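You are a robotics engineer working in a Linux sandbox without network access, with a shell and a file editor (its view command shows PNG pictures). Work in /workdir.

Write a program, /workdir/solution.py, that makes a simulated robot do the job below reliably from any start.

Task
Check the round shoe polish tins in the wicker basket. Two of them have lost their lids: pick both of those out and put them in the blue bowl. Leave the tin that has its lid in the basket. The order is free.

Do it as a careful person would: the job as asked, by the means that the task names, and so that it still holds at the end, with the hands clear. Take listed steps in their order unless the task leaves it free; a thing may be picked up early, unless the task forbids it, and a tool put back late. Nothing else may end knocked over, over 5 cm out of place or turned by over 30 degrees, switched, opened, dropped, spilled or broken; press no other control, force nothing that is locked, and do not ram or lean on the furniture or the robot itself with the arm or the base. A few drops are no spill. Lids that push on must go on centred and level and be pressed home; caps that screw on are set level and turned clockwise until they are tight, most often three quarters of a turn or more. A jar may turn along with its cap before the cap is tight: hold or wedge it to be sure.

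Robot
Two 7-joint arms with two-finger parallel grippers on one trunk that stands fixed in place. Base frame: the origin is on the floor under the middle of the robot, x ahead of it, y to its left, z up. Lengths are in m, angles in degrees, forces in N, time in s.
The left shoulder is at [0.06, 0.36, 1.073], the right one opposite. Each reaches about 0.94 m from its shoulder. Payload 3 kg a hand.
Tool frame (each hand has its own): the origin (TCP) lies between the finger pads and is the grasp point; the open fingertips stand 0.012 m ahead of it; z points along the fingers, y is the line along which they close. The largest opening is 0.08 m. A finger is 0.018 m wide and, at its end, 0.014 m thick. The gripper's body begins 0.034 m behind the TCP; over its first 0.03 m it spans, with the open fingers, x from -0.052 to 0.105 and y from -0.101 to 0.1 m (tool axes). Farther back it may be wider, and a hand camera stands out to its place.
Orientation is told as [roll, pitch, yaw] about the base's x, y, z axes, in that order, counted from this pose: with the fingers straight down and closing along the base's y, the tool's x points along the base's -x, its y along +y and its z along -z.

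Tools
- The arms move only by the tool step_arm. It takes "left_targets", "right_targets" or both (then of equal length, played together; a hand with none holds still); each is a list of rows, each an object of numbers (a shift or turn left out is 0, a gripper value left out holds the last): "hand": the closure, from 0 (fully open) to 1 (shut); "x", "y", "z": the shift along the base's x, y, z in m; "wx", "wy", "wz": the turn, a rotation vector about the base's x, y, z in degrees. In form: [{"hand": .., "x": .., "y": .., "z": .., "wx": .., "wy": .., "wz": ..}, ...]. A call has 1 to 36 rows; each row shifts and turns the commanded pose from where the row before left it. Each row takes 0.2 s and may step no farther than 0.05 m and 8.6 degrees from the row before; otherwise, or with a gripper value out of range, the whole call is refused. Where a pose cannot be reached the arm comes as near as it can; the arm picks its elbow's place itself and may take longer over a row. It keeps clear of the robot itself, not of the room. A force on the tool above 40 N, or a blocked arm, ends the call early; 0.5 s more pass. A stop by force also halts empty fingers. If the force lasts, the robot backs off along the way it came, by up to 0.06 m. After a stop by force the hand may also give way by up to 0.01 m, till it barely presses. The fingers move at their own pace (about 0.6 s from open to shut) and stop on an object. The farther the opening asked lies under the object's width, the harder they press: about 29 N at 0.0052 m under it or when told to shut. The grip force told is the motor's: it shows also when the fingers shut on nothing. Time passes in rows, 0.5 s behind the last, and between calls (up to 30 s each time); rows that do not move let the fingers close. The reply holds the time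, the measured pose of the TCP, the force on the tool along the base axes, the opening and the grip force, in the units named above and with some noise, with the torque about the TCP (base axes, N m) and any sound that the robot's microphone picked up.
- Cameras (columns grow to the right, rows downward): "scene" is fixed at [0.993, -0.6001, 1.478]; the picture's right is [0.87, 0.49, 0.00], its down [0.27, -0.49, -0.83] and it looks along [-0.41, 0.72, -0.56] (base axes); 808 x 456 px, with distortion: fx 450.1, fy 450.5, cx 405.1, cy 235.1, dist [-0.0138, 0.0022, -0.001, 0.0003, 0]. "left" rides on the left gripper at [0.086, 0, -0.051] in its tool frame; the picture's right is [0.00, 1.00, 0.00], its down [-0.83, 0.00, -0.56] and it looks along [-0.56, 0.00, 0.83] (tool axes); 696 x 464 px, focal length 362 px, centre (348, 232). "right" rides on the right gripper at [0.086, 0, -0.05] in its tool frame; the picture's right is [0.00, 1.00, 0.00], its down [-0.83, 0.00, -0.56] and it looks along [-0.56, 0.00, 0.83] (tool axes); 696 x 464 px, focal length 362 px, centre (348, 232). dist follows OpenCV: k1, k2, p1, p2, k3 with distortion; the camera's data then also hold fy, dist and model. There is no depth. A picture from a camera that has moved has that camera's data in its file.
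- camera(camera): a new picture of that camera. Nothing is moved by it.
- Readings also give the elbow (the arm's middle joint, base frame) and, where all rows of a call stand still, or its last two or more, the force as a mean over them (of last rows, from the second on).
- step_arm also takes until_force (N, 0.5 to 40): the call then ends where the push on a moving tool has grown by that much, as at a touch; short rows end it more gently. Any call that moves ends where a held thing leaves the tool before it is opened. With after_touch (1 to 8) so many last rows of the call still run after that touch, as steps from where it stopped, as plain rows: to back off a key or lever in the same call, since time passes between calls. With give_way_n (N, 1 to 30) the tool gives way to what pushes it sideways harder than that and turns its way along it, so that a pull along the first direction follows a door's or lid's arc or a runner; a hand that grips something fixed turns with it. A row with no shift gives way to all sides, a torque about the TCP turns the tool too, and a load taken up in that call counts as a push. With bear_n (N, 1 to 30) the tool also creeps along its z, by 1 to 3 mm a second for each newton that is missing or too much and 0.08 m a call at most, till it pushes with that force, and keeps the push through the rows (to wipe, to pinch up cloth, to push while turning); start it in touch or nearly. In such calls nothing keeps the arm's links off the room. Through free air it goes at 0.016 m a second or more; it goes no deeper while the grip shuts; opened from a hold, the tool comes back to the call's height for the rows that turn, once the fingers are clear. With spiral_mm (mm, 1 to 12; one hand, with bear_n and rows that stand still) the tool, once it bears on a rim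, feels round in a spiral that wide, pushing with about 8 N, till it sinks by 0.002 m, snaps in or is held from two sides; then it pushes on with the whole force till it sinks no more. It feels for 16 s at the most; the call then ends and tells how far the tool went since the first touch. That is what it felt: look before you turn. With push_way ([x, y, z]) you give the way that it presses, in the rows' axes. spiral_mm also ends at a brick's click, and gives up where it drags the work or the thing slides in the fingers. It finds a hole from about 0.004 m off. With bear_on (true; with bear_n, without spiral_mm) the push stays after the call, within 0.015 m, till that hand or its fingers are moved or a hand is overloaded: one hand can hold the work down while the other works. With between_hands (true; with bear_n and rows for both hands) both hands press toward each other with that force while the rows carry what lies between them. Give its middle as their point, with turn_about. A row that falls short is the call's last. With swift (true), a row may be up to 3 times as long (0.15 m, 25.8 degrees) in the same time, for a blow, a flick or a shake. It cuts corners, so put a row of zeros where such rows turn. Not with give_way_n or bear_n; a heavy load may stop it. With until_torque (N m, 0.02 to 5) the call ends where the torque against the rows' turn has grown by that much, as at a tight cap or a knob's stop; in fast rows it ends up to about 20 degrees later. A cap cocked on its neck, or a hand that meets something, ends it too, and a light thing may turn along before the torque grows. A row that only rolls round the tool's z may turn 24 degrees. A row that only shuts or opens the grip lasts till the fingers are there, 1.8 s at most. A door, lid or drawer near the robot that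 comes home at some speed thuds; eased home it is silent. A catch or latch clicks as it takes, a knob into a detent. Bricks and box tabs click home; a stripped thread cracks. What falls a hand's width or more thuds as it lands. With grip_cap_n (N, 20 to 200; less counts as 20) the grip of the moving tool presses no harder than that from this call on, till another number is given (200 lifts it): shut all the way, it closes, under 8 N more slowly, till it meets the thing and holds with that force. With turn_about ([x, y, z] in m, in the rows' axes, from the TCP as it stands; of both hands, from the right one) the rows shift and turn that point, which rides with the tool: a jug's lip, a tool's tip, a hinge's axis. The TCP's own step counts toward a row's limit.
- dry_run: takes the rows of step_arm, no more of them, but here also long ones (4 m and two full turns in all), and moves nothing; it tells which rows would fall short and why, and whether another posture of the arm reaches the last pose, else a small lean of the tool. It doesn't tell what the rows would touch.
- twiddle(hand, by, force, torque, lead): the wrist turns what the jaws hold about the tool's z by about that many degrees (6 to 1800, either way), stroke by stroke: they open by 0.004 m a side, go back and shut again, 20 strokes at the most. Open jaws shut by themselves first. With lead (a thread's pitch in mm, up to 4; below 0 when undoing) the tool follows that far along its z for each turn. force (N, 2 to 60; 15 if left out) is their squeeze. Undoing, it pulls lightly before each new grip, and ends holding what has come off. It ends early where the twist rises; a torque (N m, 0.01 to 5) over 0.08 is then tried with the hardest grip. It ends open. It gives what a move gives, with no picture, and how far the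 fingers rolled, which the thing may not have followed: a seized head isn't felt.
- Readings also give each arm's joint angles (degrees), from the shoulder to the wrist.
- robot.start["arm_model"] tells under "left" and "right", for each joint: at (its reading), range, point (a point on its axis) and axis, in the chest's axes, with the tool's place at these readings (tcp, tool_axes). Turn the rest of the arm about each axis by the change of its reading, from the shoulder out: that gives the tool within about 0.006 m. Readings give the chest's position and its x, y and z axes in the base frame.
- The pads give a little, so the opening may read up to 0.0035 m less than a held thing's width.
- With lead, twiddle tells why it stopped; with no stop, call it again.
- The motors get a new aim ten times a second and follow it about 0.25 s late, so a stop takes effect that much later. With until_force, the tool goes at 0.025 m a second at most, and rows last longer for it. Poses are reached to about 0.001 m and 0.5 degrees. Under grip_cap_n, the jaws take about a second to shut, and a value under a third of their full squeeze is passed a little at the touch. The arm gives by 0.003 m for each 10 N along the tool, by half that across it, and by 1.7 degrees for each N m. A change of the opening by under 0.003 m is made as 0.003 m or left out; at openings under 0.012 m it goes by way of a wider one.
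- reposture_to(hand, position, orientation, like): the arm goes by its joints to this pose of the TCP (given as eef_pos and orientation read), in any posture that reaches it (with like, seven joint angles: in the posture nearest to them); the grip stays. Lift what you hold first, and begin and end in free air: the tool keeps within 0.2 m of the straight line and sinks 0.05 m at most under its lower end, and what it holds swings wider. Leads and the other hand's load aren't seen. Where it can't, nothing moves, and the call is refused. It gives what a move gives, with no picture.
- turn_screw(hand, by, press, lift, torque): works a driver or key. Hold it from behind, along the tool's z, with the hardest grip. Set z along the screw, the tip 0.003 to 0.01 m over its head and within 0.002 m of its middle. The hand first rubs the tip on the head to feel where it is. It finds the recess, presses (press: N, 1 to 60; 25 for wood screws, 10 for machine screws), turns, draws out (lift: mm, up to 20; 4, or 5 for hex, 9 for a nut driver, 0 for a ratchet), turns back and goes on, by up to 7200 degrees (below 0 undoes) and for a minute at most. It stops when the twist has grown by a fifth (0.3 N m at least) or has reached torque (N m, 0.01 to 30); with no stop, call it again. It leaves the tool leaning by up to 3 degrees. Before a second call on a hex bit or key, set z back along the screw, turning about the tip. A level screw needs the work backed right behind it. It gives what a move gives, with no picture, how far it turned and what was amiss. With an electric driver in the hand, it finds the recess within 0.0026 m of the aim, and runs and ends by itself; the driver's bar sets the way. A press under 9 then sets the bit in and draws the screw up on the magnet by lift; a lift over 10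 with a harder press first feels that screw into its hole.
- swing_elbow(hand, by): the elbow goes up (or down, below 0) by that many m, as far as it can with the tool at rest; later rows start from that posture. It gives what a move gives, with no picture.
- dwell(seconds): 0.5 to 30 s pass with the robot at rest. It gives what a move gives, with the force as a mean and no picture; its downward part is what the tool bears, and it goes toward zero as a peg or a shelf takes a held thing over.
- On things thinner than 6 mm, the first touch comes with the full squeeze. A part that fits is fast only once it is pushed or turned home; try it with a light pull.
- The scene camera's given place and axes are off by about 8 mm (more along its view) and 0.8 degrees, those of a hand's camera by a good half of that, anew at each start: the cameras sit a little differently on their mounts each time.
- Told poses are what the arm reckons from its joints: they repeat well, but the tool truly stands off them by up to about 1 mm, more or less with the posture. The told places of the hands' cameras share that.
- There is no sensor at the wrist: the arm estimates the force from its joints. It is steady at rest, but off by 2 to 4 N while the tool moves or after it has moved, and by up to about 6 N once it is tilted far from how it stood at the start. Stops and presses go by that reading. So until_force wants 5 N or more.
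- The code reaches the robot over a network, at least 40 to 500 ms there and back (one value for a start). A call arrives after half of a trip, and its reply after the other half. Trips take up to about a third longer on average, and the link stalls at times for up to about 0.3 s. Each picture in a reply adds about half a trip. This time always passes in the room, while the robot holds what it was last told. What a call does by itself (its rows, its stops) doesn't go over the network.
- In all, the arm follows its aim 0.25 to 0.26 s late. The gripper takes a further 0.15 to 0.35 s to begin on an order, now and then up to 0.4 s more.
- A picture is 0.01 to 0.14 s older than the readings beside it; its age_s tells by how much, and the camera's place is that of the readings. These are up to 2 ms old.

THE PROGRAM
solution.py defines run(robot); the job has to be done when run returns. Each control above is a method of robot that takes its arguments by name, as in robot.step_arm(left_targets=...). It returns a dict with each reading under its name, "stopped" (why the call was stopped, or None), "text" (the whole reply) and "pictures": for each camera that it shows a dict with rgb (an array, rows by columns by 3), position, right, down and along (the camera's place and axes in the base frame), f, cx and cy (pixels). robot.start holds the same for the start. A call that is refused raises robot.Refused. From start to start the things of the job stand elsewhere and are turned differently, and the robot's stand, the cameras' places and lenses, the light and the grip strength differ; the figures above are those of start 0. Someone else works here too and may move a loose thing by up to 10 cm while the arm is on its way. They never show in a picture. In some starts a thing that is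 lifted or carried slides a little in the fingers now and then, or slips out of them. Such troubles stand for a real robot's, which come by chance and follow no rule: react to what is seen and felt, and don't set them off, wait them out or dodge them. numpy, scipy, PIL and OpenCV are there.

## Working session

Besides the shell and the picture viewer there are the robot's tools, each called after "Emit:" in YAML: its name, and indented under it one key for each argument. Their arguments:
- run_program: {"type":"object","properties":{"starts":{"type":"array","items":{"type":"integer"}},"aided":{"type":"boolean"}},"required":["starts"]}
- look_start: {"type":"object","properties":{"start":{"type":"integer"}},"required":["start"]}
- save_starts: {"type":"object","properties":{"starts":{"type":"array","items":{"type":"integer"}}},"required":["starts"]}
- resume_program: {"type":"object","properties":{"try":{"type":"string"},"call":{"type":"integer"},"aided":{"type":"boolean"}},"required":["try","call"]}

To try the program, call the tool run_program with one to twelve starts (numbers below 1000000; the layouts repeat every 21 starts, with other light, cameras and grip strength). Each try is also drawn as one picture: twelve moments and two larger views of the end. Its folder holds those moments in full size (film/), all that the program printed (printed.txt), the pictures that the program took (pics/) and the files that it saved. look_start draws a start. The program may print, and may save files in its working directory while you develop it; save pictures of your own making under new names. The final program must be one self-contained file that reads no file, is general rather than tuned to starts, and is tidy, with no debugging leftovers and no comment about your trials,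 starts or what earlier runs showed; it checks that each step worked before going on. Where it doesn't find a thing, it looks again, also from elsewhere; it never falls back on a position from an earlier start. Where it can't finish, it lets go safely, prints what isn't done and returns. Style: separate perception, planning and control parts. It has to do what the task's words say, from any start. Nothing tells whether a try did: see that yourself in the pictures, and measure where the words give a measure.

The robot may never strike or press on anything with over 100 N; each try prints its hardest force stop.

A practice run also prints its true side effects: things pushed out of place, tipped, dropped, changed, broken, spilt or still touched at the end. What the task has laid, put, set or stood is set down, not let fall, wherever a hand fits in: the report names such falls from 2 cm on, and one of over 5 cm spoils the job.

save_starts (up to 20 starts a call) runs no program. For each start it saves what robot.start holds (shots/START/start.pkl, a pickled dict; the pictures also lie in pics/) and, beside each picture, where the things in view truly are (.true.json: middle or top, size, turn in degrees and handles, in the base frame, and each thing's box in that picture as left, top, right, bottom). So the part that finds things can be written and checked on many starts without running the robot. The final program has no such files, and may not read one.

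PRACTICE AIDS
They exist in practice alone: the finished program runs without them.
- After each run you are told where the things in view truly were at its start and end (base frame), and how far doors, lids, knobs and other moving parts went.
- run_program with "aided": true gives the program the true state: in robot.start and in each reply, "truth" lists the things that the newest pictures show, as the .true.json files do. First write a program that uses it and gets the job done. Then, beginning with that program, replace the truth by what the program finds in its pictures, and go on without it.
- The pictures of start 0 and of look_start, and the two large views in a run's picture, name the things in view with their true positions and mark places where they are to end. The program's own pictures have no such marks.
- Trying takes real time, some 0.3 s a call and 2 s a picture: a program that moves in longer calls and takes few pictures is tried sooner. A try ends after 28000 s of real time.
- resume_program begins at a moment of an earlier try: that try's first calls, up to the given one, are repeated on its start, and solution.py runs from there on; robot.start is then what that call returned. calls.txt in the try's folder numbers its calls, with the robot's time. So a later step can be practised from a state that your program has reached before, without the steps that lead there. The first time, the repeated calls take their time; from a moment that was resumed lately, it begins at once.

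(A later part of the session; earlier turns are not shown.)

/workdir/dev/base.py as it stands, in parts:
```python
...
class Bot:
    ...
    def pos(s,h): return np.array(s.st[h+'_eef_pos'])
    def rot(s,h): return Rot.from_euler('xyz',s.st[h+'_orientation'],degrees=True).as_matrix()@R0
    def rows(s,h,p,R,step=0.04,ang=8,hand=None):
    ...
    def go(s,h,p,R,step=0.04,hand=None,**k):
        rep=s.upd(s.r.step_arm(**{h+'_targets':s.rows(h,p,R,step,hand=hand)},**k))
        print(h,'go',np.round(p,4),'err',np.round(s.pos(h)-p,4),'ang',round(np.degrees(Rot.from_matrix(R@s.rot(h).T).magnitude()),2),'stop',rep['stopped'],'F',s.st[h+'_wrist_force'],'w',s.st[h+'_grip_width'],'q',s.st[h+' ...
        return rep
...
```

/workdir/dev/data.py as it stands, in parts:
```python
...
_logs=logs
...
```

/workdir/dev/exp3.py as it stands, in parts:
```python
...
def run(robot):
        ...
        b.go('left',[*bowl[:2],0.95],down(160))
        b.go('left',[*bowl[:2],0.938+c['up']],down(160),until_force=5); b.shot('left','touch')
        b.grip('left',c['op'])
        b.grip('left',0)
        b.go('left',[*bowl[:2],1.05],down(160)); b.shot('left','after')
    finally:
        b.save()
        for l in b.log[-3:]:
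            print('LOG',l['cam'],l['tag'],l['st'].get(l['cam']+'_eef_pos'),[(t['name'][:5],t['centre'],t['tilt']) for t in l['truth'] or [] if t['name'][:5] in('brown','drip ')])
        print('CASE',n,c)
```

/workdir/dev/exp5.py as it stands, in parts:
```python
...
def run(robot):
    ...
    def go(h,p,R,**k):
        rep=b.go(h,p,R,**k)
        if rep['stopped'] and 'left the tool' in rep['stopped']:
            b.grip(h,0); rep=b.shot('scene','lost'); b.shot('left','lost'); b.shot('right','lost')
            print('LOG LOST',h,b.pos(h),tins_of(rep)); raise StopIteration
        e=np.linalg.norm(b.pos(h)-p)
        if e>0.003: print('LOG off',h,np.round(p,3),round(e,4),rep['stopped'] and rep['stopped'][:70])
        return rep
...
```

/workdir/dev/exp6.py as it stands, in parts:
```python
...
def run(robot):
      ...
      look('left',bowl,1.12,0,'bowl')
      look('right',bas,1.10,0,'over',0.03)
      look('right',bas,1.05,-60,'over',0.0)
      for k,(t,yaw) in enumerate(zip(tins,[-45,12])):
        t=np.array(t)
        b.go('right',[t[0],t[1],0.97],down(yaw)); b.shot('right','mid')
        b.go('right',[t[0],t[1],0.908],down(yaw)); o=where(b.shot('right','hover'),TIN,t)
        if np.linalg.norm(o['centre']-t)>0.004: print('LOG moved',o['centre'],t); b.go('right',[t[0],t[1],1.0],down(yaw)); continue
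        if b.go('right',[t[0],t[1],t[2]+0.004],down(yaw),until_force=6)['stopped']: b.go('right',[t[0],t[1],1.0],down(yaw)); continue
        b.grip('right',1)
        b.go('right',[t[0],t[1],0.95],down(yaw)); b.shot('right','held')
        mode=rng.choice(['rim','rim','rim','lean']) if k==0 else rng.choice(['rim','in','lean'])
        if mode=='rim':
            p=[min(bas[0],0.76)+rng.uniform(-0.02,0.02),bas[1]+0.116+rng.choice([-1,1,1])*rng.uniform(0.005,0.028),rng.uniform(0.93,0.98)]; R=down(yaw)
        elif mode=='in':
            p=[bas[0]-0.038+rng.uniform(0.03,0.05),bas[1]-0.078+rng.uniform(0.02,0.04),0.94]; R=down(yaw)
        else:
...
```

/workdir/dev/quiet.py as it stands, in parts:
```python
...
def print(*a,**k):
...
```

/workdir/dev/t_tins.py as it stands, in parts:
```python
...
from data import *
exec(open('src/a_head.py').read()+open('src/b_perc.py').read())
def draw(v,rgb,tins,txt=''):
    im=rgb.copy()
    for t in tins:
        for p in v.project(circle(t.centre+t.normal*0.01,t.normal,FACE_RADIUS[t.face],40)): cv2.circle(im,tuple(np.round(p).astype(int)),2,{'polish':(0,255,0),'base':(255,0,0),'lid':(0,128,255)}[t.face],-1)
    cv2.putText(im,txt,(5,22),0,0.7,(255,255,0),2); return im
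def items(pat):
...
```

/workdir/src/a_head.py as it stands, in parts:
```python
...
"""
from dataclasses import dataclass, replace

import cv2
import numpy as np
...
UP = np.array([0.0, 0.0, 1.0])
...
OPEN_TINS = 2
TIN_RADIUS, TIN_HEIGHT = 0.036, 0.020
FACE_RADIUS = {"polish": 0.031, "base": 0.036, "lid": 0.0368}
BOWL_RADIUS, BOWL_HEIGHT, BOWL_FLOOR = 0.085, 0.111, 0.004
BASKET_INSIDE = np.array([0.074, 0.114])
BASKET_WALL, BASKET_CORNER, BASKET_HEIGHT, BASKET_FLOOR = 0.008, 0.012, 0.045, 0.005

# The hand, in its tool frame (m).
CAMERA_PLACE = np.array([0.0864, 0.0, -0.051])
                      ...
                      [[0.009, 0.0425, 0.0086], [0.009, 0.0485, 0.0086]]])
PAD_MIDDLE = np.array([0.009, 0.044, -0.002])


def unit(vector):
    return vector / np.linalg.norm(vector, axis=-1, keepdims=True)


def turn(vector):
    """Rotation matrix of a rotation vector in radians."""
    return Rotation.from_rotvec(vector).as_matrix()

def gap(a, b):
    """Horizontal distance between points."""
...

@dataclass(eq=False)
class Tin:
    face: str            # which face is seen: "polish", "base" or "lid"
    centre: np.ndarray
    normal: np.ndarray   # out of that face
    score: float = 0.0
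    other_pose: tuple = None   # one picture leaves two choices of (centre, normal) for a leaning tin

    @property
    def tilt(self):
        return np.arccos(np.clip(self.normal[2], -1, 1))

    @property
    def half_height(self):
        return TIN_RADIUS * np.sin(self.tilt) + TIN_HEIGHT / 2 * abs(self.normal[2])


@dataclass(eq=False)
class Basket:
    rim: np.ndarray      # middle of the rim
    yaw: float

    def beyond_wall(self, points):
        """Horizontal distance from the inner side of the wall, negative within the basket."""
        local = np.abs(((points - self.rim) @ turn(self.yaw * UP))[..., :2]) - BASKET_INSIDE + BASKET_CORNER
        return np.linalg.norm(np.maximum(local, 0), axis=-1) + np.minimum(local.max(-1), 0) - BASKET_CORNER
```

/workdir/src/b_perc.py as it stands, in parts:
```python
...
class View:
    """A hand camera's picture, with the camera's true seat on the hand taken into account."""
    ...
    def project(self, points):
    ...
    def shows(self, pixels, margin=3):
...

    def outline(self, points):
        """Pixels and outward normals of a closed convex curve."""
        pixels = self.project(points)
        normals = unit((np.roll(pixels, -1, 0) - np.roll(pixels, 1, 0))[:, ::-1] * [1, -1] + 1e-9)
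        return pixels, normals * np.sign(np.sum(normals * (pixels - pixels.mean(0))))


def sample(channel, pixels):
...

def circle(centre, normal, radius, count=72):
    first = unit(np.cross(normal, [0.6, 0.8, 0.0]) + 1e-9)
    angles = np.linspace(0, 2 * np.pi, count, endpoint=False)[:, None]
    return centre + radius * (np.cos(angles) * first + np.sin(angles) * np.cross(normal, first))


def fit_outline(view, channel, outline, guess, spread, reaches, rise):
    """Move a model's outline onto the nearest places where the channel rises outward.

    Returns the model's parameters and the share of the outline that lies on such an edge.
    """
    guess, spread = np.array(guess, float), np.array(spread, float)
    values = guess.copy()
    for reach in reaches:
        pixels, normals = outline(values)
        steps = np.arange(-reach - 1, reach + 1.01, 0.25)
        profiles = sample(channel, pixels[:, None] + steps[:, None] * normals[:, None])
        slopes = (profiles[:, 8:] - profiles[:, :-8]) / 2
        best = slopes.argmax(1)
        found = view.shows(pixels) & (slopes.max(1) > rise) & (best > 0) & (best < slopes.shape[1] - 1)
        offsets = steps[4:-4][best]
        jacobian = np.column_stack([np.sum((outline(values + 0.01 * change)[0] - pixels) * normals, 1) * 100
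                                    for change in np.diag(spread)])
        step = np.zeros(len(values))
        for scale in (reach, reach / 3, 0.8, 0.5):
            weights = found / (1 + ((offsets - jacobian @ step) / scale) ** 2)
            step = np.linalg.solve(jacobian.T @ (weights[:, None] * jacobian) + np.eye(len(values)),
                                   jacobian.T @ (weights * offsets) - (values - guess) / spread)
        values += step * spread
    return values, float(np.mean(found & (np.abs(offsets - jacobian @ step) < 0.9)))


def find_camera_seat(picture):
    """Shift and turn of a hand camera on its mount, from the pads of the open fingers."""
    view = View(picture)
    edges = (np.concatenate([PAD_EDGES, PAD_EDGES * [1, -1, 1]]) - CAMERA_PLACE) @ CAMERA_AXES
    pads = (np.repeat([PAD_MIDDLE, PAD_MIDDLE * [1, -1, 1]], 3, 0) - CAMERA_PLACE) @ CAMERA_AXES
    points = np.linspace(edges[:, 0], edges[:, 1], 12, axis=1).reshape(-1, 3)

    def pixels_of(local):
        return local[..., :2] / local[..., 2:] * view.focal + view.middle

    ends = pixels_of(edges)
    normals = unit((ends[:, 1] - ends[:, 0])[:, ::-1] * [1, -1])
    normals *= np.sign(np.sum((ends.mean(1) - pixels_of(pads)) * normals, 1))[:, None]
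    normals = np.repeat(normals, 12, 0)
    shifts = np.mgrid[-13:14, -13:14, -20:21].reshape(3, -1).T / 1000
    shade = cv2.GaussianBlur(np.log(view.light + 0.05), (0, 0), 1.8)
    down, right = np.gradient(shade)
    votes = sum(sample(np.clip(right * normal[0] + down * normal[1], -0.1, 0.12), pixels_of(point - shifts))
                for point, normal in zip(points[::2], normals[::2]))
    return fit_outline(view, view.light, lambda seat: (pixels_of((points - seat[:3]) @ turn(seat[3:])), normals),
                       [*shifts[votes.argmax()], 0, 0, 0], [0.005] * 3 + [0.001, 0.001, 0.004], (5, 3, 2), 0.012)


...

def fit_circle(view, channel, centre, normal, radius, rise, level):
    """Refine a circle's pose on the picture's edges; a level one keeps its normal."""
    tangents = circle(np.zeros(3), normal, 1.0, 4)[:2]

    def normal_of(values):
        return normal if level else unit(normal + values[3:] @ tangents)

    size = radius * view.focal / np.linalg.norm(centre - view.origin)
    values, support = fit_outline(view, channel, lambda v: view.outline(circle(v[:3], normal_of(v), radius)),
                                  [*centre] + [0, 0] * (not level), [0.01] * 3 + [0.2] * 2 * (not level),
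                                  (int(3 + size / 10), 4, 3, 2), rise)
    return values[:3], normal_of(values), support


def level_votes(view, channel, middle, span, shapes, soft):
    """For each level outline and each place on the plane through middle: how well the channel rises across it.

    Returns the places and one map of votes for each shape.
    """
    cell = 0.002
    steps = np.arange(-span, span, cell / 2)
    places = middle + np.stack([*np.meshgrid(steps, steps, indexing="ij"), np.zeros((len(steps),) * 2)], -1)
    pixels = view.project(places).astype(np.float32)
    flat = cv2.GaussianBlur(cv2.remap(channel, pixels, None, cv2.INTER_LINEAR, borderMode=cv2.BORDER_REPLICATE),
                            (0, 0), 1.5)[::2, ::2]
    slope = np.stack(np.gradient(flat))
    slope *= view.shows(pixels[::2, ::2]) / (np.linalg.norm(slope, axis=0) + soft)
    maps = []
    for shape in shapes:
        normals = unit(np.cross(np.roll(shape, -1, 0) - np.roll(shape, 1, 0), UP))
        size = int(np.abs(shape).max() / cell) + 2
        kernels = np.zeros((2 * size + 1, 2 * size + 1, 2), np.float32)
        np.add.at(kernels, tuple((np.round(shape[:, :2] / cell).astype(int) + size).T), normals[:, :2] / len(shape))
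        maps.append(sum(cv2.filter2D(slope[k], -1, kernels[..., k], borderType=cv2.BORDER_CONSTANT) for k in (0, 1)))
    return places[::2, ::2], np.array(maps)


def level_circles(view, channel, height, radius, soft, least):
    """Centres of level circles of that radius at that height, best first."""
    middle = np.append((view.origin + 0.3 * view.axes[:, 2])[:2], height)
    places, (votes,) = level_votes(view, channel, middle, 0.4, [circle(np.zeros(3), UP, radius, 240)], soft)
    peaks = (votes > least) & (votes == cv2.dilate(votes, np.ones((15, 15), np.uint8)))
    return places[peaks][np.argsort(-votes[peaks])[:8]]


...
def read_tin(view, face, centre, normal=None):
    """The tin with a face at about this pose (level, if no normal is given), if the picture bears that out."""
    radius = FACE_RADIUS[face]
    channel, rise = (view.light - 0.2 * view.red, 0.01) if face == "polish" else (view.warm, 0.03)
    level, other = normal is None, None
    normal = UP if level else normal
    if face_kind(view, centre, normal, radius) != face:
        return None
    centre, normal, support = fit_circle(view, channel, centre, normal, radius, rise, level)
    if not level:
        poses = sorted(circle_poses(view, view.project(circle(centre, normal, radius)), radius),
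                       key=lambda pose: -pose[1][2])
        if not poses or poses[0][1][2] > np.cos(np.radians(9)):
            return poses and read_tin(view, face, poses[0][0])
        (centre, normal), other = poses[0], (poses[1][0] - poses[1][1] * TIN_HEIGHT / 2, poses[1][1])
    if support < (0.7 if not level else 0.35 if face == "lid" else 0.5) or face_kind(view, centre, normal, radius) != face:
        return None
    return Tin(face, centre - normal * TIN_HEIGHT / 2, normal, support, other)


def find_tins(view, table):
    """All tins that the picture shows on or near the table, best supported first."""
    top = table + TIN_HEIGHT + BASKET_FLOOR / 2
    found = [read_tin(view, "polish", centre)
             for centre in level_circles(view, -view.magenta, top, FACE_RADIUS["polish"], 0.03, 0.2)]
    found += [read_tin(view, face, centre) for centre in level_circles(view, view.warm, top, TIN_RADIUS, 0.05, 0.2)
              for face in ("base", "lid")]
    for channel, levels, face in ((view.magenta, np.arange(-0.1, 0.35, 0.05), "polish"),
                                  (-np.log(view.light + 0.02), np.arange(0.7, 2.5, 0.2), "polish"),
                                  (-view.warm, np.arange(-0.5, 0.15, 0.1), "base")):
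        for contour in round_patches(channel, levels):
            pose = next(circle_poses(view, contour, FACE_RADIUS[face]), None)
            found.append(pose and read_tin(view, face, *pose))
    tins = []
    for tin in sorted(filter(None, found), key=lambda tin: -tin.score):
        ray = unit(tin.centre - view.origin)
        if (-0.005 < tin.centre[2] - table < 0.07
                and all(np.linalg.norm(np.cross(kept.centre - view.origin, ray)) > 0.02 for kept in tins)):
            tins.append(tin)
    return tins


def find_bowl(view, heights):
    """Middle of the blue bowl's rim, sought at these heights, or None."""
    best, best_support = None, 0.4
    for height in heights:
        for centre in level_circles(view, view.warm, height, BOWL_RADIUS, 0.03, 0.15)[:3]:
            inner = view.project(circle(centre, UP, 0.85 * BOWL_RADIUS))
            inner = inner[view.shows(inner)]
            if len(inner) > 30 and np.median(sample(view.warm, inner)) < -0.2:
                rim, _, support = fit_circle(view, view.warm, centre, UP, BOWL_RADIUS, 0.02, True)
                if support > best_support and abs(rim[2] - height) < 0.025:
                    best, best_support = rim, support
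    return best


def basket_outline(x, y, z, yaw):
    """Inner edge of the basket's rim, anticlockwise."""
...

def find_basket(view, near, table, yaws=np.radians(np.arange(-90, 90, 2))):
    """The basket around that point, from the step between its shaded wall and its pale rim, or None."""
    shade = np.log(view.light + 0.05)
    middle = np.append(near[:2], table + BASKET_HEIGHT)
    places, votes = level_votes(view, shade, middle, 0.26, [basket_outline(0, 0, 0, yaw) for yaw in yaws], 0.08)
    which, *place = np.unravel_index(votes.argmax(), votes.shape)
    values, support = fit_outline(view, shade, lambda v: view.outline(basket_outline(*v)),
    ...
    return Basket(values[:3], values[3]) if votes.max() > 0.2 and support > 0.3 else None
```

View /tmp/m.png

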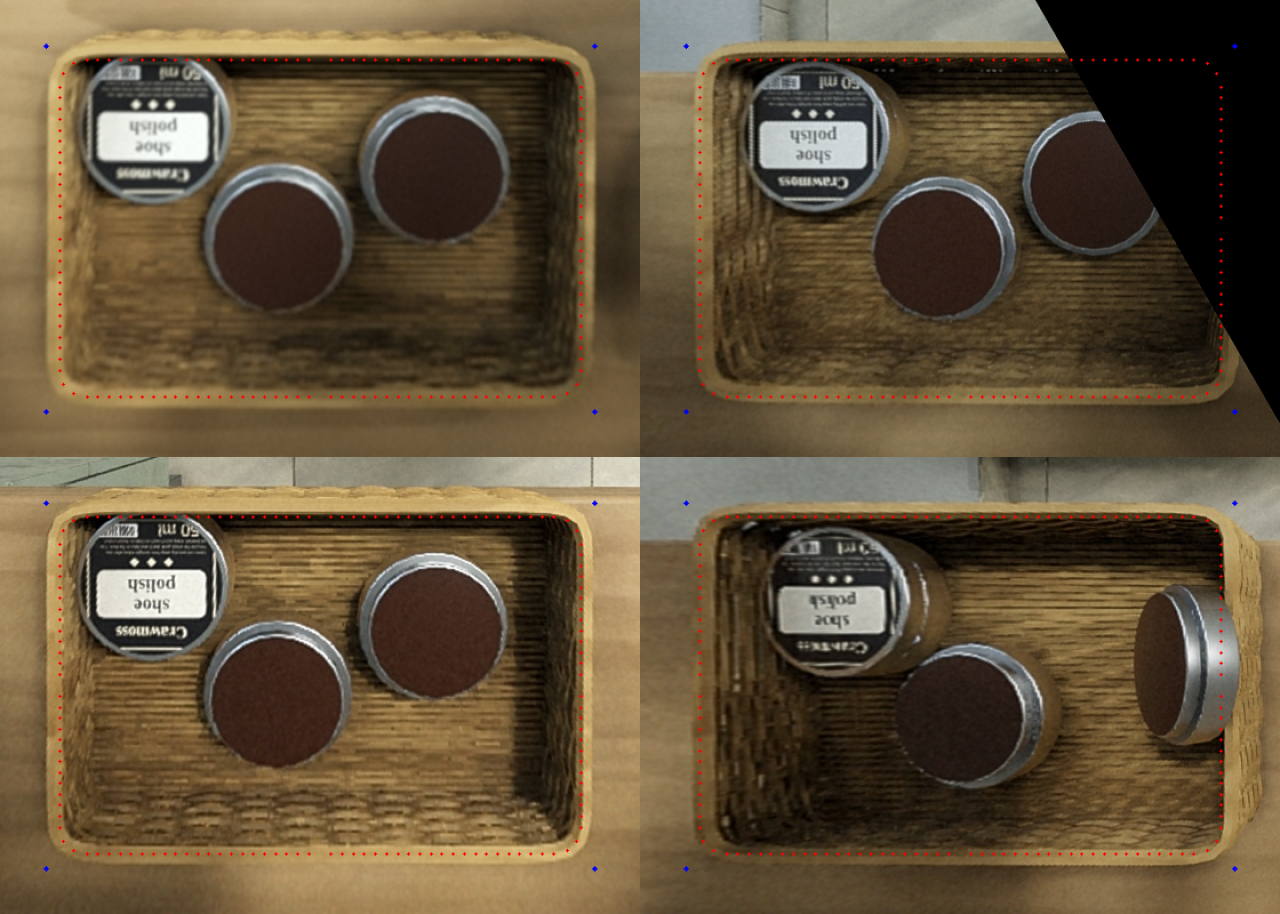

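```bash
cd /workdir; python3 - <<'E'
s=open('src/b_perc.py').read()
s=s.replace('''    def outline(self, points):
        """Pixels and outward normals of a closed convex curve."""
        pixels = self.project(points)
        normals = unit((np.roll(pixels, -1, 0) - np.roll(pixels, 1, 0))[:, ::-1] * [1, -1] + 1e-9)
        return pixels, normals * np.sign(np.sum(normals * (pixels - pixels.mean(0))))
''','''    def outline(self, points, bleed=0.0):
        """Pixels and outward normals of a closed convex curve, widened by bleed pixels."""
        pixels = self.project(points)
        normals = unit((np.roll(pixels, -1, 0) - np.roll(pixels, 1, 0))[:, ::-1] * [1, -1] + 1e-9)
        normals *= np.sign(np.sum(normals * (pixels - pixels.mean(0))))
        return pixels + bleed * normals, normals

    def edge_channel(self, kind):
        """A channel that rises outward at the edge of that kind of disc, and the least rise per pixel."""
        return (self.light - 0.2 * self.red, 0.01) if kind == "polish" else (self.warm, 0.02)
''')
a=s.index('def fit_circle('); b=s.index('def level_votes(')
s=s[:a]+'''def fit_disc(view, kind, centre, normal, level):
    """Refine a disc's pose on the picture's edges; a level one keeps its normal."""
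    radius, bleed = DISCS[kind]
    tangents = circle(np.zeros(3), normal, 1.0, 4)[:2]

    def normal_of(values):
        return normal if level else unit(normal + values[3:] @ tangents)

    size = radius * view.focal / np.linalg.norm(centre - view.origin)
    values, support = fit_outline(lambda v: view.outline(circle(v[:3], normal_of(v), radius), bleed),
                                  view, *view.edge_channel(kind), [*centre] + [0, 0] * (not level),
                                  [0.01] * 3 + [0.2] * 2 * (not level), (int(3 + size / 10), 4, 3, 2))
    return values[:3], normal_of(values), support


'''+s[b:]
s=s.replace('def fit_outline(view, channel, outline, guess, spread, reaches, rise):','def fit_outline(outline, view, channel, rise, guess, spread, reaches):')
s=s.replace('''fit_outline(view, view.light, lambda seat: (pixels_of((points - seat[:3]) @ turn(seat[3:])), normals),
                       [*shifts[votes.argmax()], 0, 0, 0], [0.005] * 3 + [0.001, 0.001, 0.004], (5, 3, 2), 0.012)''','''fit_outline(lambda seat: (pixels_of((points - seat[:3]) @ turn(seat[3:])), normals), view, view.light,
                       0.012, [*shifts[votes.argmax()], 0, 0, 0], [0.005] * 3 + [0.001, 0.001, 0.004], (5, 3, 2))''')
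s=s.replace('''    radius = FACE_RADIUS[face]
    channel, rise = (view.light - 0.2 * view.red, 0.01) if face == "polish" else (view.warm, 0.03)
''','''    radius = DISCS[face][0]
''').replace('fit_circle(view, channel, centre, normal, radius, rise, level)','fit_disc(view, face, centre, normal, level)')
s=s.replace('FACE_RADIUS["polish"]','DISCS["polish"][0]').replace('FACE_RADIUS[face]','DISCS[face][0]')
s=s.replace('fit_circle(view, view.warm, centre, UP, BOWL_RADIUS, 0.02, True)','fit_disc(view, "bowl", centre, UP, True)')
a=s.index('def find_basket(')
s=s[:a]+'''def find_basket(view, near, table, yaws):
    """The basket around that point, from the step between its shaded wall and its pale rim, or None."""
    def outline(values):
        points = basket_outline(*values[:2], table + BASKET_HEIGHT, values[2])
        outward = np.cross(np.roll(points, -1, 0) - np.roll(points, 1, 0), UP)
        inner_side_shows = np.sum(outward * (points - view.origin), 1) > 0
        return view.project(points - BASKET_RIM * UP * inner_side_shows[:, None]), view.outline(points)[1]

    shade = np.log(view.light + 0.05)
    middle = np.append(near[:2], table + BASKET_HEIGHT - BASKET_RIM / 2)
    places, votes = level_votes(view, shade, middle, 0.26, [basket_outline(0, 0, 0, yaw) for yaw in yaws], 0.05)
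    which, *place = np.unravel_index(votes.argmax(), votes.shape)
    values, support = fit_outline(outline, view, shade, 0.015, [*places[tuple(place)][:2], yaws[which]],
                                  [0.005, 0.005, 0.03], (7, 4, 3))
    if votes.max() < 0.3 or support < 0.25 or view.shows(outline(values)[0]).mean() < 0.7:
        return None
    return Basket(np.append(values[:2], table + BASKET_HEIGHT), values[2])


def find_seat_in_hand(view, hold):
    """How a tin that is held by its diameter sits between the fingers now."""
    radius, bleed = DISCS[hold.face]

    def outline(values):
        normal = view.tool_axes @ [-np.sin(values[2]), 0, -np.cos(values[2])]
        centre = view.tcp + view.tool_axes @ [values[0], 0, values[1]]
        return view.outline(circle(centre + normal * TIN_HEIGHT / 2, normal, radius, 120), bleed)

    values, support = fit_outline(outline, view, *view.edge_channel(hold.face),
                                  [hold.centre[0], hold.centre[2], hold.droop], [0.003, 0.003, 0.1], (22, 10, 4, 3))
    return replace(hold, centre=np.array([values[0], 0, values[1]]), droop=values[2]) if support > 0.3 else hold


'''
open('src/b_perc.py','w').write(s)
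s=open('src/a_head.py').read()
s=s.replace('''FACE_RADIUS = {"polish": 0.031, "base": 0.036, "lid": 0.0368}\n''','')
s=s.replace('''BASKET_WALL, BASKET_CORNER, BASKET_HEIGHT, BASKET_FLOOR = 0.008, 0.012, 0.045, 0.005
''','''BASKET_RIM, BASKET_CORNER, BASKET_HEIGHT, BASKET_FLOOR = 0.005, 0.012, 0.045, 0.005
# Radius of each disc that is sought in the pictures, and by how many pixels blur widens it.
DISCS = {"polish": (0.0314, -1.0), "base": (0.036, 0.5), "lid": (0.0368, 0.0), "bowl": (BOWL_RADIUS, 0.0)}
''').replace('[0.074, 0.114]','[0.0745, 0.1145]')
s+='''@dataclass(eq=False)
class Hold:
    """A tin held by its diameter."""
    face: str            # the face toward the palm
    centre: np.ndarray   # in the tool frame
    droop: float         # angle by which its edge opposite the camera hangs away from the palm


'''
open('src/a_head.py','w').write(s)
s=open('dev/t_tins.py').read()
s=s.replace("def draw(","FACE_RADIUS={k:v[0] for k,v in DISCS.items() if k!='bowl'}\ndef draw(")
open('dev/t_tins.py','w').write(s)
E
python3 dev/t_tins.py all | head -14 &
python3 - <<'E'
import sys; sys.path.insert(0,'dev')
from t_tins import *
K=[];H=[];S=set();none=[]
for n,i,e,v,seat in items('runs/*/log.pkl'):
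    S.add(round(seat[1],2))
    if e['tag'] in('held','offer') and e['st'][e['cam']+'_grip_width']>0.06:
        h0=Hold('polish',np.array([0.002,0,0.006]),0.05); h=find_seat_in_hand(v,h0); H.append([*h.centre[[0,2]]*1e3,np.degrees(h.droop),h is h0])
    for t in e['truth'] or []:
        c=np.array(t['centre'])
        if t['name']=='welcome basket' and e['tag'] in('over','after','mid') and i<9:
            rim=np.array([c[0],c[1],0.905]); f=v.shows(v.project(basket_outline(*rim,0))).mean()
            if f<0.75: continue
            r=find_basket(v,rim+[0.03,0.04,0],0.86,np.radians(np.arange(-90,90,3)+1))
            if r is not None: K.append([*(r.rim-rim)[:2]*1e3,np.degrees(r.yaw)])
            else: none.append((n,i,round(f,2)))
np.set_printoptions(precision=2,suppress=True,linewidth=150)
print('seat support',sorted(S)); print(len(K),none); print(np.percentile(K,[0,5,25,50,75,95,100],axis=0).T);print(len(H)); print(np.percentile(H,[0,5,25,50,75,95,100],axis=0).T)
E
wait
```

```text
seat support [0.51, 0.58, 0.6, 0.64, 0.67, 0.75, 0.76, 0.78, 0.79, 0.82, 0.85, 0.88, 0.89, 0.9, 0.92, 0.93, 0.94, 0.96]
59 [('007_start30', 5, np.float64(0.77))]
[[-3.08 -2.01 -0.78  0.03  0.71  1.96  5.21]
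 [-4.31 -2.7  -1.49 -0.71 -0.17  1.19 56.33]
 [-0.74 -0.46 -0.22 -0.02  0.21  0.35  7.27]]
22
[[-2.6  -1.99 -1.19 -0.98 -0.45  0.28  2.  ]
 [ 1.82  1.94  2.74  2.82  4.3   6.96  7.45]
 [-1.76 -1.47 -1.08 -0.86 -0.61 -0.18  2.86]
 [ 0.    0.    0.    0.    0.    0.    1.  ]]
pics 451 s/pic 0.24852665987881747 hits 591 miss {'polish': 20, 'base': 0, 'lid': 4} false 13
polish 0 46 tool err med [-0.69 -0.09 -0.78] sd [0.68 0.68 0.51] max [2.5 1.7 2.1] score [0.53 0.73]
polish 0.14 130 tool err med [-0.77 -0.29 -0.32] sd [1.05 0.64 0.68] max [3.2 2.  2.5] score [0.59 0.99]
polish 0.22 85 tool err med [-0.52 -0.29  0.35] sd [1.02 1.1  1.57] max [3.4 4.  8.4] score [0.75 0.99]
polish 0.3 147 tool err med [ 0.78 -0.47 -0.73] sd [2.87 1.73 2.99] max [8.1 6.4 8.6] score [0.61 0.96]
base 0.14 1 tool err med [ 0.87  1.86 -0.78] sd [0. 0. 0.] max [0.9 1.9 0.8] score [0.78 0.78]
base 0.22 6 tool err med [ 0.86  0.31 -1.41] sd [1.33 0.87 1.85] max [3.6 1.5 3.7] score [0.7  0.92]
base 0.3 10 tool err med [ 1.18  0.7  -1.23] sd [1.45 1.16 3.48] max [3.7 2.6 7.5] score [0.63 0.95]
lid 0 9 tool err med [-0.17 -1.11 -2.  ] sd [0.96 0.39 2.76] max [2.1 1.5 3.6] score [0.37 0.47]
lid 0.14 9 tool err med [ 0.53 -1.33 -2.05] sd [0.76 0.74 0.95] max [1.7 2.  2.9] score [0.45 0.5 ]
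lid 0.22 76 tool err med [-3.27 -2.94  1.12] sd [3.93 2.79 3.61] max [11.9 10.  12.6] score [0.4  0.53]
lid 0.3 46 tool err med [-0.34 -0.58 -1.55] sd [2.21 1.53 2.12] max [6.8 4.3 6. ] score [0.54 0.65]
wrong face [('005_start51', 3, 'polish', 'base'), ('005_start51', 4, 'polish', 'base'), ('009_start7', 14, 'polish', 'lid')]
flat as tilted []
```

```bash
cd /workdir; python3 - <<'E'
s=open('src/a_head.py').read()
s=s.replace('''PAD_MIDDLE = np.array([0.009, 0.044, -0.002])
''','''PAD_MIDDLE = np.array([0.009, 0.044, -0.002])
FINGERTIP, PALM, FULL_OPENING = 0.012, 0.034, 0.08
STRAIGHT_DOWN = np.diag([-1.0, 1.0, -1.0])

# The arms (m, radians).
SHOULDER = {"left": np.array([0.06, 0.36, 1.073]), "right": np.array([0.06, -0.36, 1.073])}
SIDE = {"left": 1.0, "right": -1.0}
WRIST_BEHIND, WRIST_ASIDE, WRIST_REACH = 0.207, 0.088, 0.712
ROLL_MIDDLE, ROLL_RANGE = np.radians(45), np.radians(152)
''')
s=s.replace('''    @property
    def half_height(self):
        return TIN_RADIUS * np.sin(self.tilt) + TIN_HEIGHT / 2 * abs(self.normal[2])
''','''    @property
    def half_height(self):
        return TIN_RADIUS * np.sin(self.tilt) + TIN_HEIGHT / 2 * abs(self.normal[2])

    def distance(self, points):
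        along = (points - self.centre) @ self.normal
        across = np.linalg.norm(np.cross(points - self.centre, self.normal), axis=-1)
        return corner_distance(across - TIN_RADIUS, np.abs(along) - TIN_HEIGHT / 2)

    def rims(self):
        return np.vstack([circle(self.centre + side * TIN_HEIGHT / 2 * self.normal, self.normal, TIN_RADIUS, 24)
                          for side in (-1, 1)])
''')
s=s.replace('''        return np.linalg.norm(np.maximum(local, 0), axis=-1) + np.minimum(local.max(-1), 0) - BASKET_CORNER
''','''        return corner_distance(local[..., 0], local[..., 1]) - BASKET_CORNER

    def distance(self, points):
        aside = np.abs(self.beyond_wall(points) - BASKET_RIM / 2) - BASKET_RIM / 2
        return corner_distance(aside, points[..., 2] - self.rim[2])
''')
s=s.replace('''@dataclass(eq=False)
class Tin:''','''def corner_distance(a, b):
    """Signed distance from the region in which both a and b are negative."""
    return np.hypot(np.maximum(a, 0), np.maximum(b, 0)) + np.minimum(np.maximum(a, b), 0)


def circle(centre, normal, radius, count=72):
    first = unit(np.cross(normal, [0.6, 0.8, 0.0]) + 1e-9)
    angles = np.linspace(0, 2 * np.pi, count, endpoint=False)[:, None]
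    return centre + radius * (np.cos(angles) * first + np.sin(angles) * np.cross(normal, first))


def at_height(point, height):
    return np.array([point[0], point[1], height])


@dataclass(eq=False)
class Tin:''')
s=s.replace('''@dataclass(eq=False)
class Hold:''','''@dataclass(eq=False)
class Bowl:
    rim: np.ndarray      # middle of the rim

    def distance(self, points):
        """Distance from the bowl, taken as a solid cone."""
        below = self.rim[2] - points[..., 2]
        return corner_distance(gap(points, self.rim) - BOWL_RADIUS + BOWL_TAPER * np.maximum(below, 0), -below)

    def holds(self, tin):
        return self.distance(tin.centre) < -0.01


@dataclass(eq=False)
class Hold:''')
s=s.replace('BOWL_RADIUS, BOWL_HEIGHT, BOWL_FLOOR = 0.085, 0.111, 0.004','BOWL_RADIUS, BOWL_HEIGHT, BOWL_FLOOR, BOWL_TAPER = 0.085, 0.111, 0.004, 0.24')
open('src/a_head.py','w').write(s)
s=open('src/b_perc.py').read()
a=s.index('def circle(centre'); b=s.index('def fit_outline(')
s=s[:a]+s[b:]
s=s.replace('np.append((view.origin + 0.3 * view.axes[:, 2])[:2], height)','at_height(view.origin + 0.3 * view.axes[:, 2], height)').replace('np.append(near[:2], table + BASKET_HEIGHT - BASKET_RIM / 2)','at_height(near, table + BASKET_HEIGHT - BASKET_RIM / 2)').replace('np.append(values[:2], table + BASKET_HEIGHT)','at_height(values, table + BASKET_HEIGHT)')
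s=s.replace('"""Middle of the blue bowl\'s rim, sought at these heights, or None."""','"""The blue bowl, with its rim sought at these heights, or None."""').replace('best, best_support = rim, support','best, best_support = Bowl(rim), support')
open('src/b_perc.py','w').write(s)
E
cat > src/c_world.py <<'E'
class World:
    """What the pictures so far tell about the table, the bowl, the basket and the tins."""

    def __init__(self):
        self.table = self.bowl = self.basket = self.lidded = None
        self.loose = []          # lidless tins outside the bowl
        self.in_bowl = []        # tins seen in the bowl, with centres relative to its rim
        self.tumbled = False     # once a tin has fallen, it may lie base up
        self.views = []

    def measure_table(self, view):
        """Find the bowl at whatever height it stands; its rim tells the height of the table."""
        bowl = find_bowl(view, np.arange(0.75, view.origin[2] - 0.1, 0.02))
        if bowl:
            self.bowl, self.table = bowl, bowl.rim[2] - BOWL_HEIGHT
        return bowl is not None

    def update_bowl(self, view):
        bowl = find_bowl(view, [self.table + BOWL_HEIGHT])
        if bowl:
            self.bowl = Bowl(at_height(bowl.rim, self.table + BOWL_HEIGHT))
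        return bowl is not None

    def update(self, view):
        """Take in a picture. Returns the loose tins that it shows."""
        self.views = self.views[-11:] + [view]
        self.update_bowl(view)
        tins = find_tins(view, self.table)
        if gap(view.origin, self.bowl.rim) < BOWL_RADIUS + 0.02:
            self.in_bowl = [replace(tin, centre=tin.centre - self.bowl.rim)
                            for tin in tins if self.bowl.holds(tin)] or self.in_bowl
        tins = [tin for tin in tins if not self.bowl.holds(tin)]
        self.update_basket(view, tins)
        self.update_lidded(view, [tin for tin in tins if tin.face == "lid"])
        seen = [self.merge(tin) for tin in tins if tin.face == "polish" or tin.face == "base" and self.tumbled
                and not (self.lidded and np.linalg.norm(tin.centre - self.lidded.centre) < 0.025)]
        self.loose = seen + [old for old in self.loose if all(gap(old.centre, new.centre) > 0.055 for new in seen)]
        return seen

    def update_basket(self, view, tins):
        if self.basket:
            basket = find_basket(view, self.basket.rim, self.table, self.basket.yaw + np.radians(np.arange(-9, 10, 3)))
            if basket and (not self.lidded or basket.beyond_wall(self.lidded.centre) < -0.025):
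                self.basket = basket
        elif tins:
            middle = np.median([tin.centre for tin in tins], 0)
            self.basket = find_basket(view, middle, self.table, np.radians(np.arange(-90, 90, 3)))

    def update_lidded(self, view, lids):
        for lid in lids:
            top = lid.centre + TIN_HEIGHT / 2 * UP - view.origin
            height = self.table + BASKET_FLOOR + TIN_HEIGHT + 0.003
            centre = view.origin + top * (height - view.origin[2]) / top[2] - TIN_HEIGHT / 2 * UP
            if np.linalg.norm(centre - lid.centre) < 0.02 and self.basket and self.basket.beyond_wall(centre) < -0.02:
                self.lidded = replace(lid, centre=centre)
                return

    def merge(self, tin):
        """Settle which way a leaning tin faces, by comparing with what an earlier picture showed."""
        old = next((old for old in self.loose if np.linalg.norm(old.centre - tin.centre) < 0.025), None)
        if not (old and tin.other_pose):
            return tin
        earlier = [old.normal] + ([old.other_pose[1]] if old.other_pose else [])
        poses = [(tin.centre, tin.normal), tin.other_pose]
        misfits = [min(np.linalg.norm(normal - known) for known in earlier) for _, normal in poses]
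        if min(misfits) < 0.2 and max(misfits) > 2 * min(misfits) + 0.1:
            centre, normal = poses[int(np.argmin(misfits))]
            return replace(tin, centre=centre, normal=normal, other_pose=None)
        return tin

    def floor_at(self, point):
        return self.table + BASKET_FLOOR * bool(self.basket and self.basket.beyond_wall(point) < 0)

    def is_bare(self, points):
        """Whether these places are known to be the basket's floor or bare wood."""
        points = points * [1, 1, 0] + self.table * UP
        bare = self.basket.beyond_wall(points) < 0 if self.basket else np.zeros(points.shape[:-1], bool)
        for view in self.views:
            pixels = view.project(points)
            bare |= view.shows(pixels) & (sample(view.warm, pixels) > 0.3) & (sample(view.magenta, pixels) < 0.03)
        return bare

    def clearance(self, points, but=None):
        """Distance of each point from the bowl, the basket's wall and the tins other than that one."""
        things = [self.bowl, self.basket, self.lidded] + self.loose
        return np.min([thing.distance(points) for thing in things if thing and thing is not but], 0)

    def bowl_count(self):
        """How many tins the bowl is seen to hold; one that lies a layer up hides another."""
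        stacked = any(tin.centre[2] - tin.half_height + BOWL_HEIGHT > BOWL_FLOOR + 0.012 for tin in self.in_bowl)
        return max(len(self.in_bowl), 2 * stacked)


E
cat > src/d_plan.py <<'E'
# ------------------------------------------------------------------------------------------------
# Planning
# ------------------------------------------------------------------------------------------------

def attitude(yaw, pitch=0.0):
    """Tool axes: straight down, turned by yaw, then pitched about the closing line (camera up, if positive)."""
    return turn(yaw * UP) @ STRAIGHT_DOWN @ turn([0, pitch, 0])


def heading(hand, point):
    return np.arctan2(*(point - SHOULDER[hand])[1::-1])


def wrap(angle):
    return (angle + np.pi) % (2 * np.pi) - np.pi


def reach_margin(hand, position, axes):
    """How much farther the arm could stretch at that pose; negative if it is out of reach."""
    x, y, z = (SHOULDER[hand] - position) @ axes + [0, 0, WRIST_BEHIND]
    if abs(wrap(np.arctan2(y, x) + SIDE[hand] * ROLL_MIDDLE)) > ROLL_RANGE:
        return -1.0
    return WRIST_REACH - np.hypot(np.hypot(x, y) - WRIST_ASIDE, z)


def park_pose(hand):
    return SHOULDER[hand] + [0.42, 0.04 * SIDE[hand], 0.13], attitude(0.0)


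def view_pose(hand, target, height, yaw, ahead=0.4):
    """A pose whose camera stands that high over the target and sees it, or None if it is out of reach."""
    for pitch in np.radians([0, -10, -20]):
        axes = attitude(yaw, pitch)
        camera = target + height * (UP + np.tan(np.arctan(ahead) - pitch) * attitude(yaw)[:, 0])
        position = camera - axes @ CAMERA_PLACE
        if reach_margin(hand, position, axes) > 0.005:
            return position, axes
    return None


def hand_points():
    """Points on the surface of the open hand that may touch something, in the tool frame."""
    fingers = [(x, side * y, z) for z, outer in ((FINGERTIP, 0.054), (0.002, 0.054), (-0.007, 0.055), (-0.016, 0.06),
                                                 (-0.025, 0.064), (-PALM, 0.067))
               for x in (-0.009, 0.0, 0.009) for y in (FULL_OPENING / 2, outer) for side in (-1, 1)]
    body = [(x, y, z) for x in (-0.052, 0.035) for y in np.linspace(-0.1, 0.1, 9) for z in (-PALM, -0.065, -0.1)]
    camera = [(x, y, z) for x, z in ((0.105, -0.038), (0.105, -0.07), (0.085, -0.05)) for y in (-0.035, 0.0, 0.035)]
    return np.array(fingers + body + camera)


HAND_POINTS = hand_points()


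def hand_clearance(world, position, axes, way, but):
    """Least distance of the open hand from anything, as it comes to that pose against the direction way."""
    points = position + HAND_POINTS @ axes.T
    swept = points + np.array([0, 0.012, 0.025, 0.045, 0.08])[:, None, None] * way
    return min(world.clearance(swept, but).min(), points[:, 2].min() - world.floor_at(position) + 0.006)


@dataclass(eq=False)
class Grip:
    """Where a hand takes a tin by its diameter, and what for: to "offer", to "relay" or to "drag" it."""
    hand: str
    tin: Tin
    axes: np.ndarray
    offset: float        # of the fingers from the tin's middle, along the tool's x
    purpose: str
    cost: float = 0.0
    shift: np.ndarray = None   # of a drag

    @property
    def position(self):
        rise = max(0.004 + 0.006 * abs(self.axes[2, 0]), self.tin.half_height - PALM + 0.002)
        return self.tin.centre + rise * UP + self.offset * self.axes[:, 0] * [1, 1, 0]

    @property
    def way_out(self):
        return -self.axes[:, 2] if self.purpose == "drag" else UP

    @property
    def hold(self):
        x, _, z = self.tin.normal @ self.axes
        return Hold(self.tin.face, (self.tin.centre - self.position) @ self.axes, np.arctan2(-x, -z))


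def room_around(world, tin, centre):
    """Free space round a level tin if it lay there; the hand needs more of it beside the tall bowl."""
    rim = circle(centre, UP, TIN_RADIUS, 24)
    return min(world.clearance(rim, tin).min(), gap(centre, world.bowl.rim) - BOWL_RADIUS - 0.06)


def plan_drag(world, grip):
    """The shift that draws a hemmed-in tin to where it has most room, or None."""
    tin = grip.tin
    now = min(world.clearance(circle(tin.centre, UP, TIN_RADIUS, 24), tin).min(), 0)
    best, best_room = None, room_around(world, tin, tin.centre) + 0.008
    for shift in np.vstack([circle(np.zeros(3), UP, length, 16) for length in (0.02, 0.035, 0.05, 0.07)]):
        end = tin.centre + shift
        room = min(room_around(world, tin, end), 0.035) - 0.1 * np.linalg.norm(shift)
        if (room > best_room and reach_margin(grip.hand, grip.position + shift, grip.axes) > 0
                and world.clearance(circle(tin.centre + shift / 2, UP, TIN_RADIUS, 24), tin).min() > now - 0.002
                and world.is_bare(circle(end, UP, 0.03, 8)).mean() > 0.7
                and hand_clearance(world, grip.position + shift, grip.axes, grip.way_out, tin) > -0.001):
            best, best_room = shift, room
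    return best


def grip_choices(world, tin):
    """Grips on a tin that an arm reaches and that leave the hand clear of everything else."""
    level = tin.tilt < 0.05
    if level:
        yaws, offsets = np.radians(np.arange(-180, 180, 5)), (0, -0.006, 0.006, -0.014, 0.014, -0.021, 0.021)
    else:
        yaws, offsets = np.arctan2(*tin.normal[1::-1]) + np.array([0, np.pi]), (0, -0.005, 0.005)
    free_above = gap(tin.centre, world.bowl.rim) > BOWL_RADIUS + TIN_RADIUS + 0.004
    for hand, yaw, pitch in product(SIDE, yaws, np.radians([0, -5, -12, -20, 10, 20, 30])):
        axes = attitude(yaw, pitch)
        if reach_margin(hand, tin.centre, axes) < -0.02:
            continue
        for offset in offsets:
            grip = Grip(hand, tin, axes, offset, "relay" if free_above and abs(offset) < 0.007 else "drag")
            if grip.purpose == "relay" and hand == "right" and -0.1 < grip.hold.droop < 0.55:
                grip.purpose = "offer"
            if reach_margin(hand, grip.position, axes) < 0:
                continue
            clearance = hand_clearance(world, grip.position, axes, grip.way_out, tin)
            if clearance > -0.002:
                twist = abs(wrap(yaw - heading(hand, tin.centre)))
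                grip.cost = ({"offer": 0, "relay": 10, "drag": 14}[grip.purpose] + 150 * abs(offset) + 6 * abs(pitch)
                             + 0.3 * twist + 2 * max(twist - 1.6, 0) + 150 * max(0.014 - clearance, 0)
                             + 2500 * max(0.003 - clearance, 0))
                yield grip


def plan_grip(world, failures):
    """The best next grip on any loose tin, shunning those that have failed before; None if there is none."""
    grips = [grip for tin in world.loose if not tin.other_pose for grip in grip_choices(world, tin)]
    for grip in grips:
        grip.cost += sum(6 * abs(grip.axes[:, 1] @ failed.axes[:, 1]) ** 12
                         for failed in failures if gap(failed.tin.centre, grip.tin.centre) < 0.008)
    shortlist = sorted(grips, key=lambda grip: grip.cost)[:150]
    for grip in shortlist:
        tips = grip.position + np.outer([-0.052, 0.052], grip.axes[:, 1])
        grip.cost += 3 * np.sum(~world.is_bare(tips))
    for grip in sorted(shortlist, key=lambda grip: grip.cost):
        if grip.purpose == "drag":
            grip.shift = plan_drag(world, grip)
        if grip.purpose != "drag" or grip.shift is not None:
            return grip
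    return None


def resting_places(world, near):
    """Free places for a level tin that the right hand reaches from above, the best first."""
    places = []
    for x, y in product(np.arange(-0.15, 0.16, 0.0125), np.arange(-0.45, 0.3, 0.0125)):
        centre = at_height(near + [x, y, 0], world.floor_at(near + [x, y, 0]) + TIN_HEIGHT / 2)
        if reach_margin("right", centre, attitude(heading("right", centre))) > 0.005:
            room = room_around(world, None, centre)
            if room > 0.008:
                places.append((np.hypot(x, y) - 8 * min(room, 0.035), centre))
    for _, centre in sorted(places, key=lambda place: place[0]):
        if world.is_bare(np.vstack([circle(centre, UP, radius, 12) for radius in (0.02, 0.04, 0.065)])).sum() >= 35:
            yield centre


def plan_rest(world, hand, hold, near):
    """The pose at which a hand sets its tin down, as level as it can, or None."""
    for centre in resting_places(world, near):
        for share in (1.0, 0.5, 0.0):
            pitch = -np.clip(hold.droop, -0.5, 0.35) * share
            tilt = abs(hold.droop + pitch)
            lift = TIN_RADIUS * np.sin(tilt) + TIN_HEIGHT / 2 * (abs(np.cos(tilt)) - 1)
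            for twist in sorted(np.radians(np.arange(-105, 106, 15)), key=abs):
                axes = attitude(heading(hand, centre) + twist, pitch)
                position = centre + lift * UP - axes @ hold.centre
                if reach_margin(hand, position, axes) > 0 and hand_clearance(world, position, axes, UP, None) > 0.004:
                    return position, axes
    return None


def taking_pose(centre, giver_axes, hold):
    """Where the left hand takes a tin by its faces, at the edge opposite the right hand's camera."""
    edge = giver_axes @ [-np.cos(hold.droop), 0, np.sin(hold.droop)]
    normal = giver_axes @ [-np.sin(hold.droop), 0, -np.cos(hold.droop)]
    return centre + FACE_GRIP * edge, np.column_stack([np.cross(normal, edge), -normal, -edge])


def plan_offer(world, hold):
    """The right hand's pose for the handover: over the bowl, or as near to it as both arms reach."""
    best, best_cost = None, np.inf
    toward = unit((SHOULDER["right"] - world.bowl.rim) * [1, 1, 0])
    for yaw, lean in product(np.radians([90, 80, 70, 60, 50]), np.radians([45, 55])):
        axes = attitude(yaw, -lean)
        taker, taker_axes = taking_pose(np.zeros(3), axes, hold)
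        lowest = min((HAND_POINTS - hold.centre) @ axes[2], default=0)
        lowest = min(lowest, taker[2] + min(HAND_POINTS @ taker_axes[2]), -0.04)
        for distance in np.arange(0, 0.4, 0.01):
            centre = world.bowl.rim + distance * toward + (0.012 - lowest) * UP
            position = centre - axes @ hold.centre
            if min(reach_margin("right", position, axes), reach_margin("left", centre + taker, taker_axes)) > 0.012:
                cost = max(distance, 0.015) + 0.03 * abs(yaw - np.pi / 2) + 0.15 * abs(lean - np.pi / 4 - hold.droop)
                if cost < best_cost:
                    best, best_cost = (position, axes), cost
                break
    return best


def plan_stand(world, face):
    """Where the left hand stands its tin on edge in the bowl, and the direction in which it tips it over."""
    rim = world.bowl.rim
    for pitch in np.radians([0, 5, 10, 15, 20]):
        axes = attitude(0.0, -pitch)
        if reach_margin("left", rim, axes) > 0.004:
            break
    tip = axes[:, 1] * (1 if face == "polish" else -1)
    offset = -0.032 * tip
    if world.in_bowl:
        lying = world.in_bowl[0].centre * [1, 1, 0]
        offset = np.clip(lying @ tip - 0.024, -0.034, 0) * tip
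    return rim + offset + (0.002 - PALM + 0.05 * np.sin(pitch)) * UP, axes, tip


E
cat > src/e_ctrl.py <<'E'
# ------------------------------------------------------------------------------------------------
# Control
# ------------------------------------------------------------------------------------------------

class Setback(Exception):
    """A step did not work; the job goes on from a new look."""


class Arms:
    """Moves, grips and pictures, with the latest readings."""

    def __init__(self, robot):
        self.robot = robot
        self.readings = dict(robot.start)
        self.seats = {hand: find_camera_seat(robot.start["pictures"][hand]) for hand in SIDE}
        self.poses = {}
        self.note(robot.start)

    def note(self, reply):
        self.readings.update(reply)
        for hand in SIDE:
            tilt = Rotation.from_euler("xyz", self.readings[hand + "_orientation"], degrees=True).as_matrix()
            self.poses[hand] = np.array(self.readings[hand + "_eef_pos"]), tilt @ STRAIGHT_DOWN

    def opening(self, hand):
        return self.readings[hand + "_grip_width"]

    def look(self, hand):
        reply = self.robot.camera(camera=hand)
        self.note(reply)
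        picture = reply["pictures"][hand]
        if self.seats[hand][1] < 0.75 and self.opening(hand) > FULL_OPENING - 0.0005:
            self.seats[hand] = max(self.seats[hand], find_camera_seat(picture), key=lambda seat: seat[1])
        view = View(picture, self.seats[hand][0])
        self.poses[hand] = view.tcp, view.tool_axes
        return view

    @staticmethod
    def swing_and_yaw(hand, position, axes):
        """An attitude as a lean and a yaw that stays within the wrist's range when it is interpolated."""
        pivot = np.cross(-UP, axes[:, 2])
        swing = unit(pivot + 1e-12) * np.arctan2(np.linalg.norm(pivot), -axes[2, 2])
        upright = turn(-swing) @ axes @ STRAIGHT_DOWN
        middle = heading(hand, position) - SIDE[hand] * ROLL_MIDDLE
        return np.append(swing, middle + wrap(np.arctan2(upright[1, 0], upright[0, 0]) - middle))

    def rows(self, hand, path, step):
        rows, last = [], self.poses[hand]
        for goal in path:
            start, end = (np.append(pose[0], self.swing_and_yaw(hand, *pose)) for pose in (last, goal))
            angle = np.linalg.norm(end[3:6] - start[3:6]) + abs(end[6] - start[6])
            count = int(np.ceil(max(np.linalg.norm(end[:3] - start[:3]) / step, angle / np.radians(8), 1)))
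            for values in np.linspace(start, end, count + 1)[1:]:
                pose = values[:3], turn(values[3:6]) @ attitude(values[6])
                change = [*(pose[0] - last[0]), *Rotation.from_matrix(pose[1] @ last[1].T).as_rotvec(degrees=True)]
                rows.append(dict(zip(("x", "y", "z", "wx", "wy", "wz"), map(float, change))))
                last = pose
        return rows

    def move(self, step=0.04, until_force=None, **paths):
        """Take one or both hands through their lists of poses. Returns whether they got to the last ones."""
        rows = {hand: self.rows(hand, path, step) for hand, path in paths.items()}
        count = max(map(len, rows.values()))
        options = {"until_force": until_force} if until_force else {}
        for first in range(0, count, 36):
            reply = self.robot.step_arm(**options, **{hand + "_targets": (own + [{"x": 0.0}] * count)[:count][first:first + 36]
                                                      for hand, own in rows.items()})
            self.note(reply)
            if reply["stopped"]:
                return False
        return all(np.linalg.norm(self.poses[hand][0] - path[-1][0]) < 0.006 for hand, path in paths.items())

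    def shift(self, hand, vector, **options):
        position, axes = self.poses[hand]
        return self.move(**options, **{hand: [(position + vector, axes)]})

    def set_opening(self, hand, opening):
        self.note(self.robot.step_arm(**{hand + "_targets": [{"hand": 1 - opening / FULL_OPENING}]}))
        return self.opening(hand)


class Job:
    """The steps of the job, each of which checks that it worked."""

    def __init__(self, robot):
        self.arms, self.world = Arms(robot), World()
        self.start_pictures = robot.start["pictures"]
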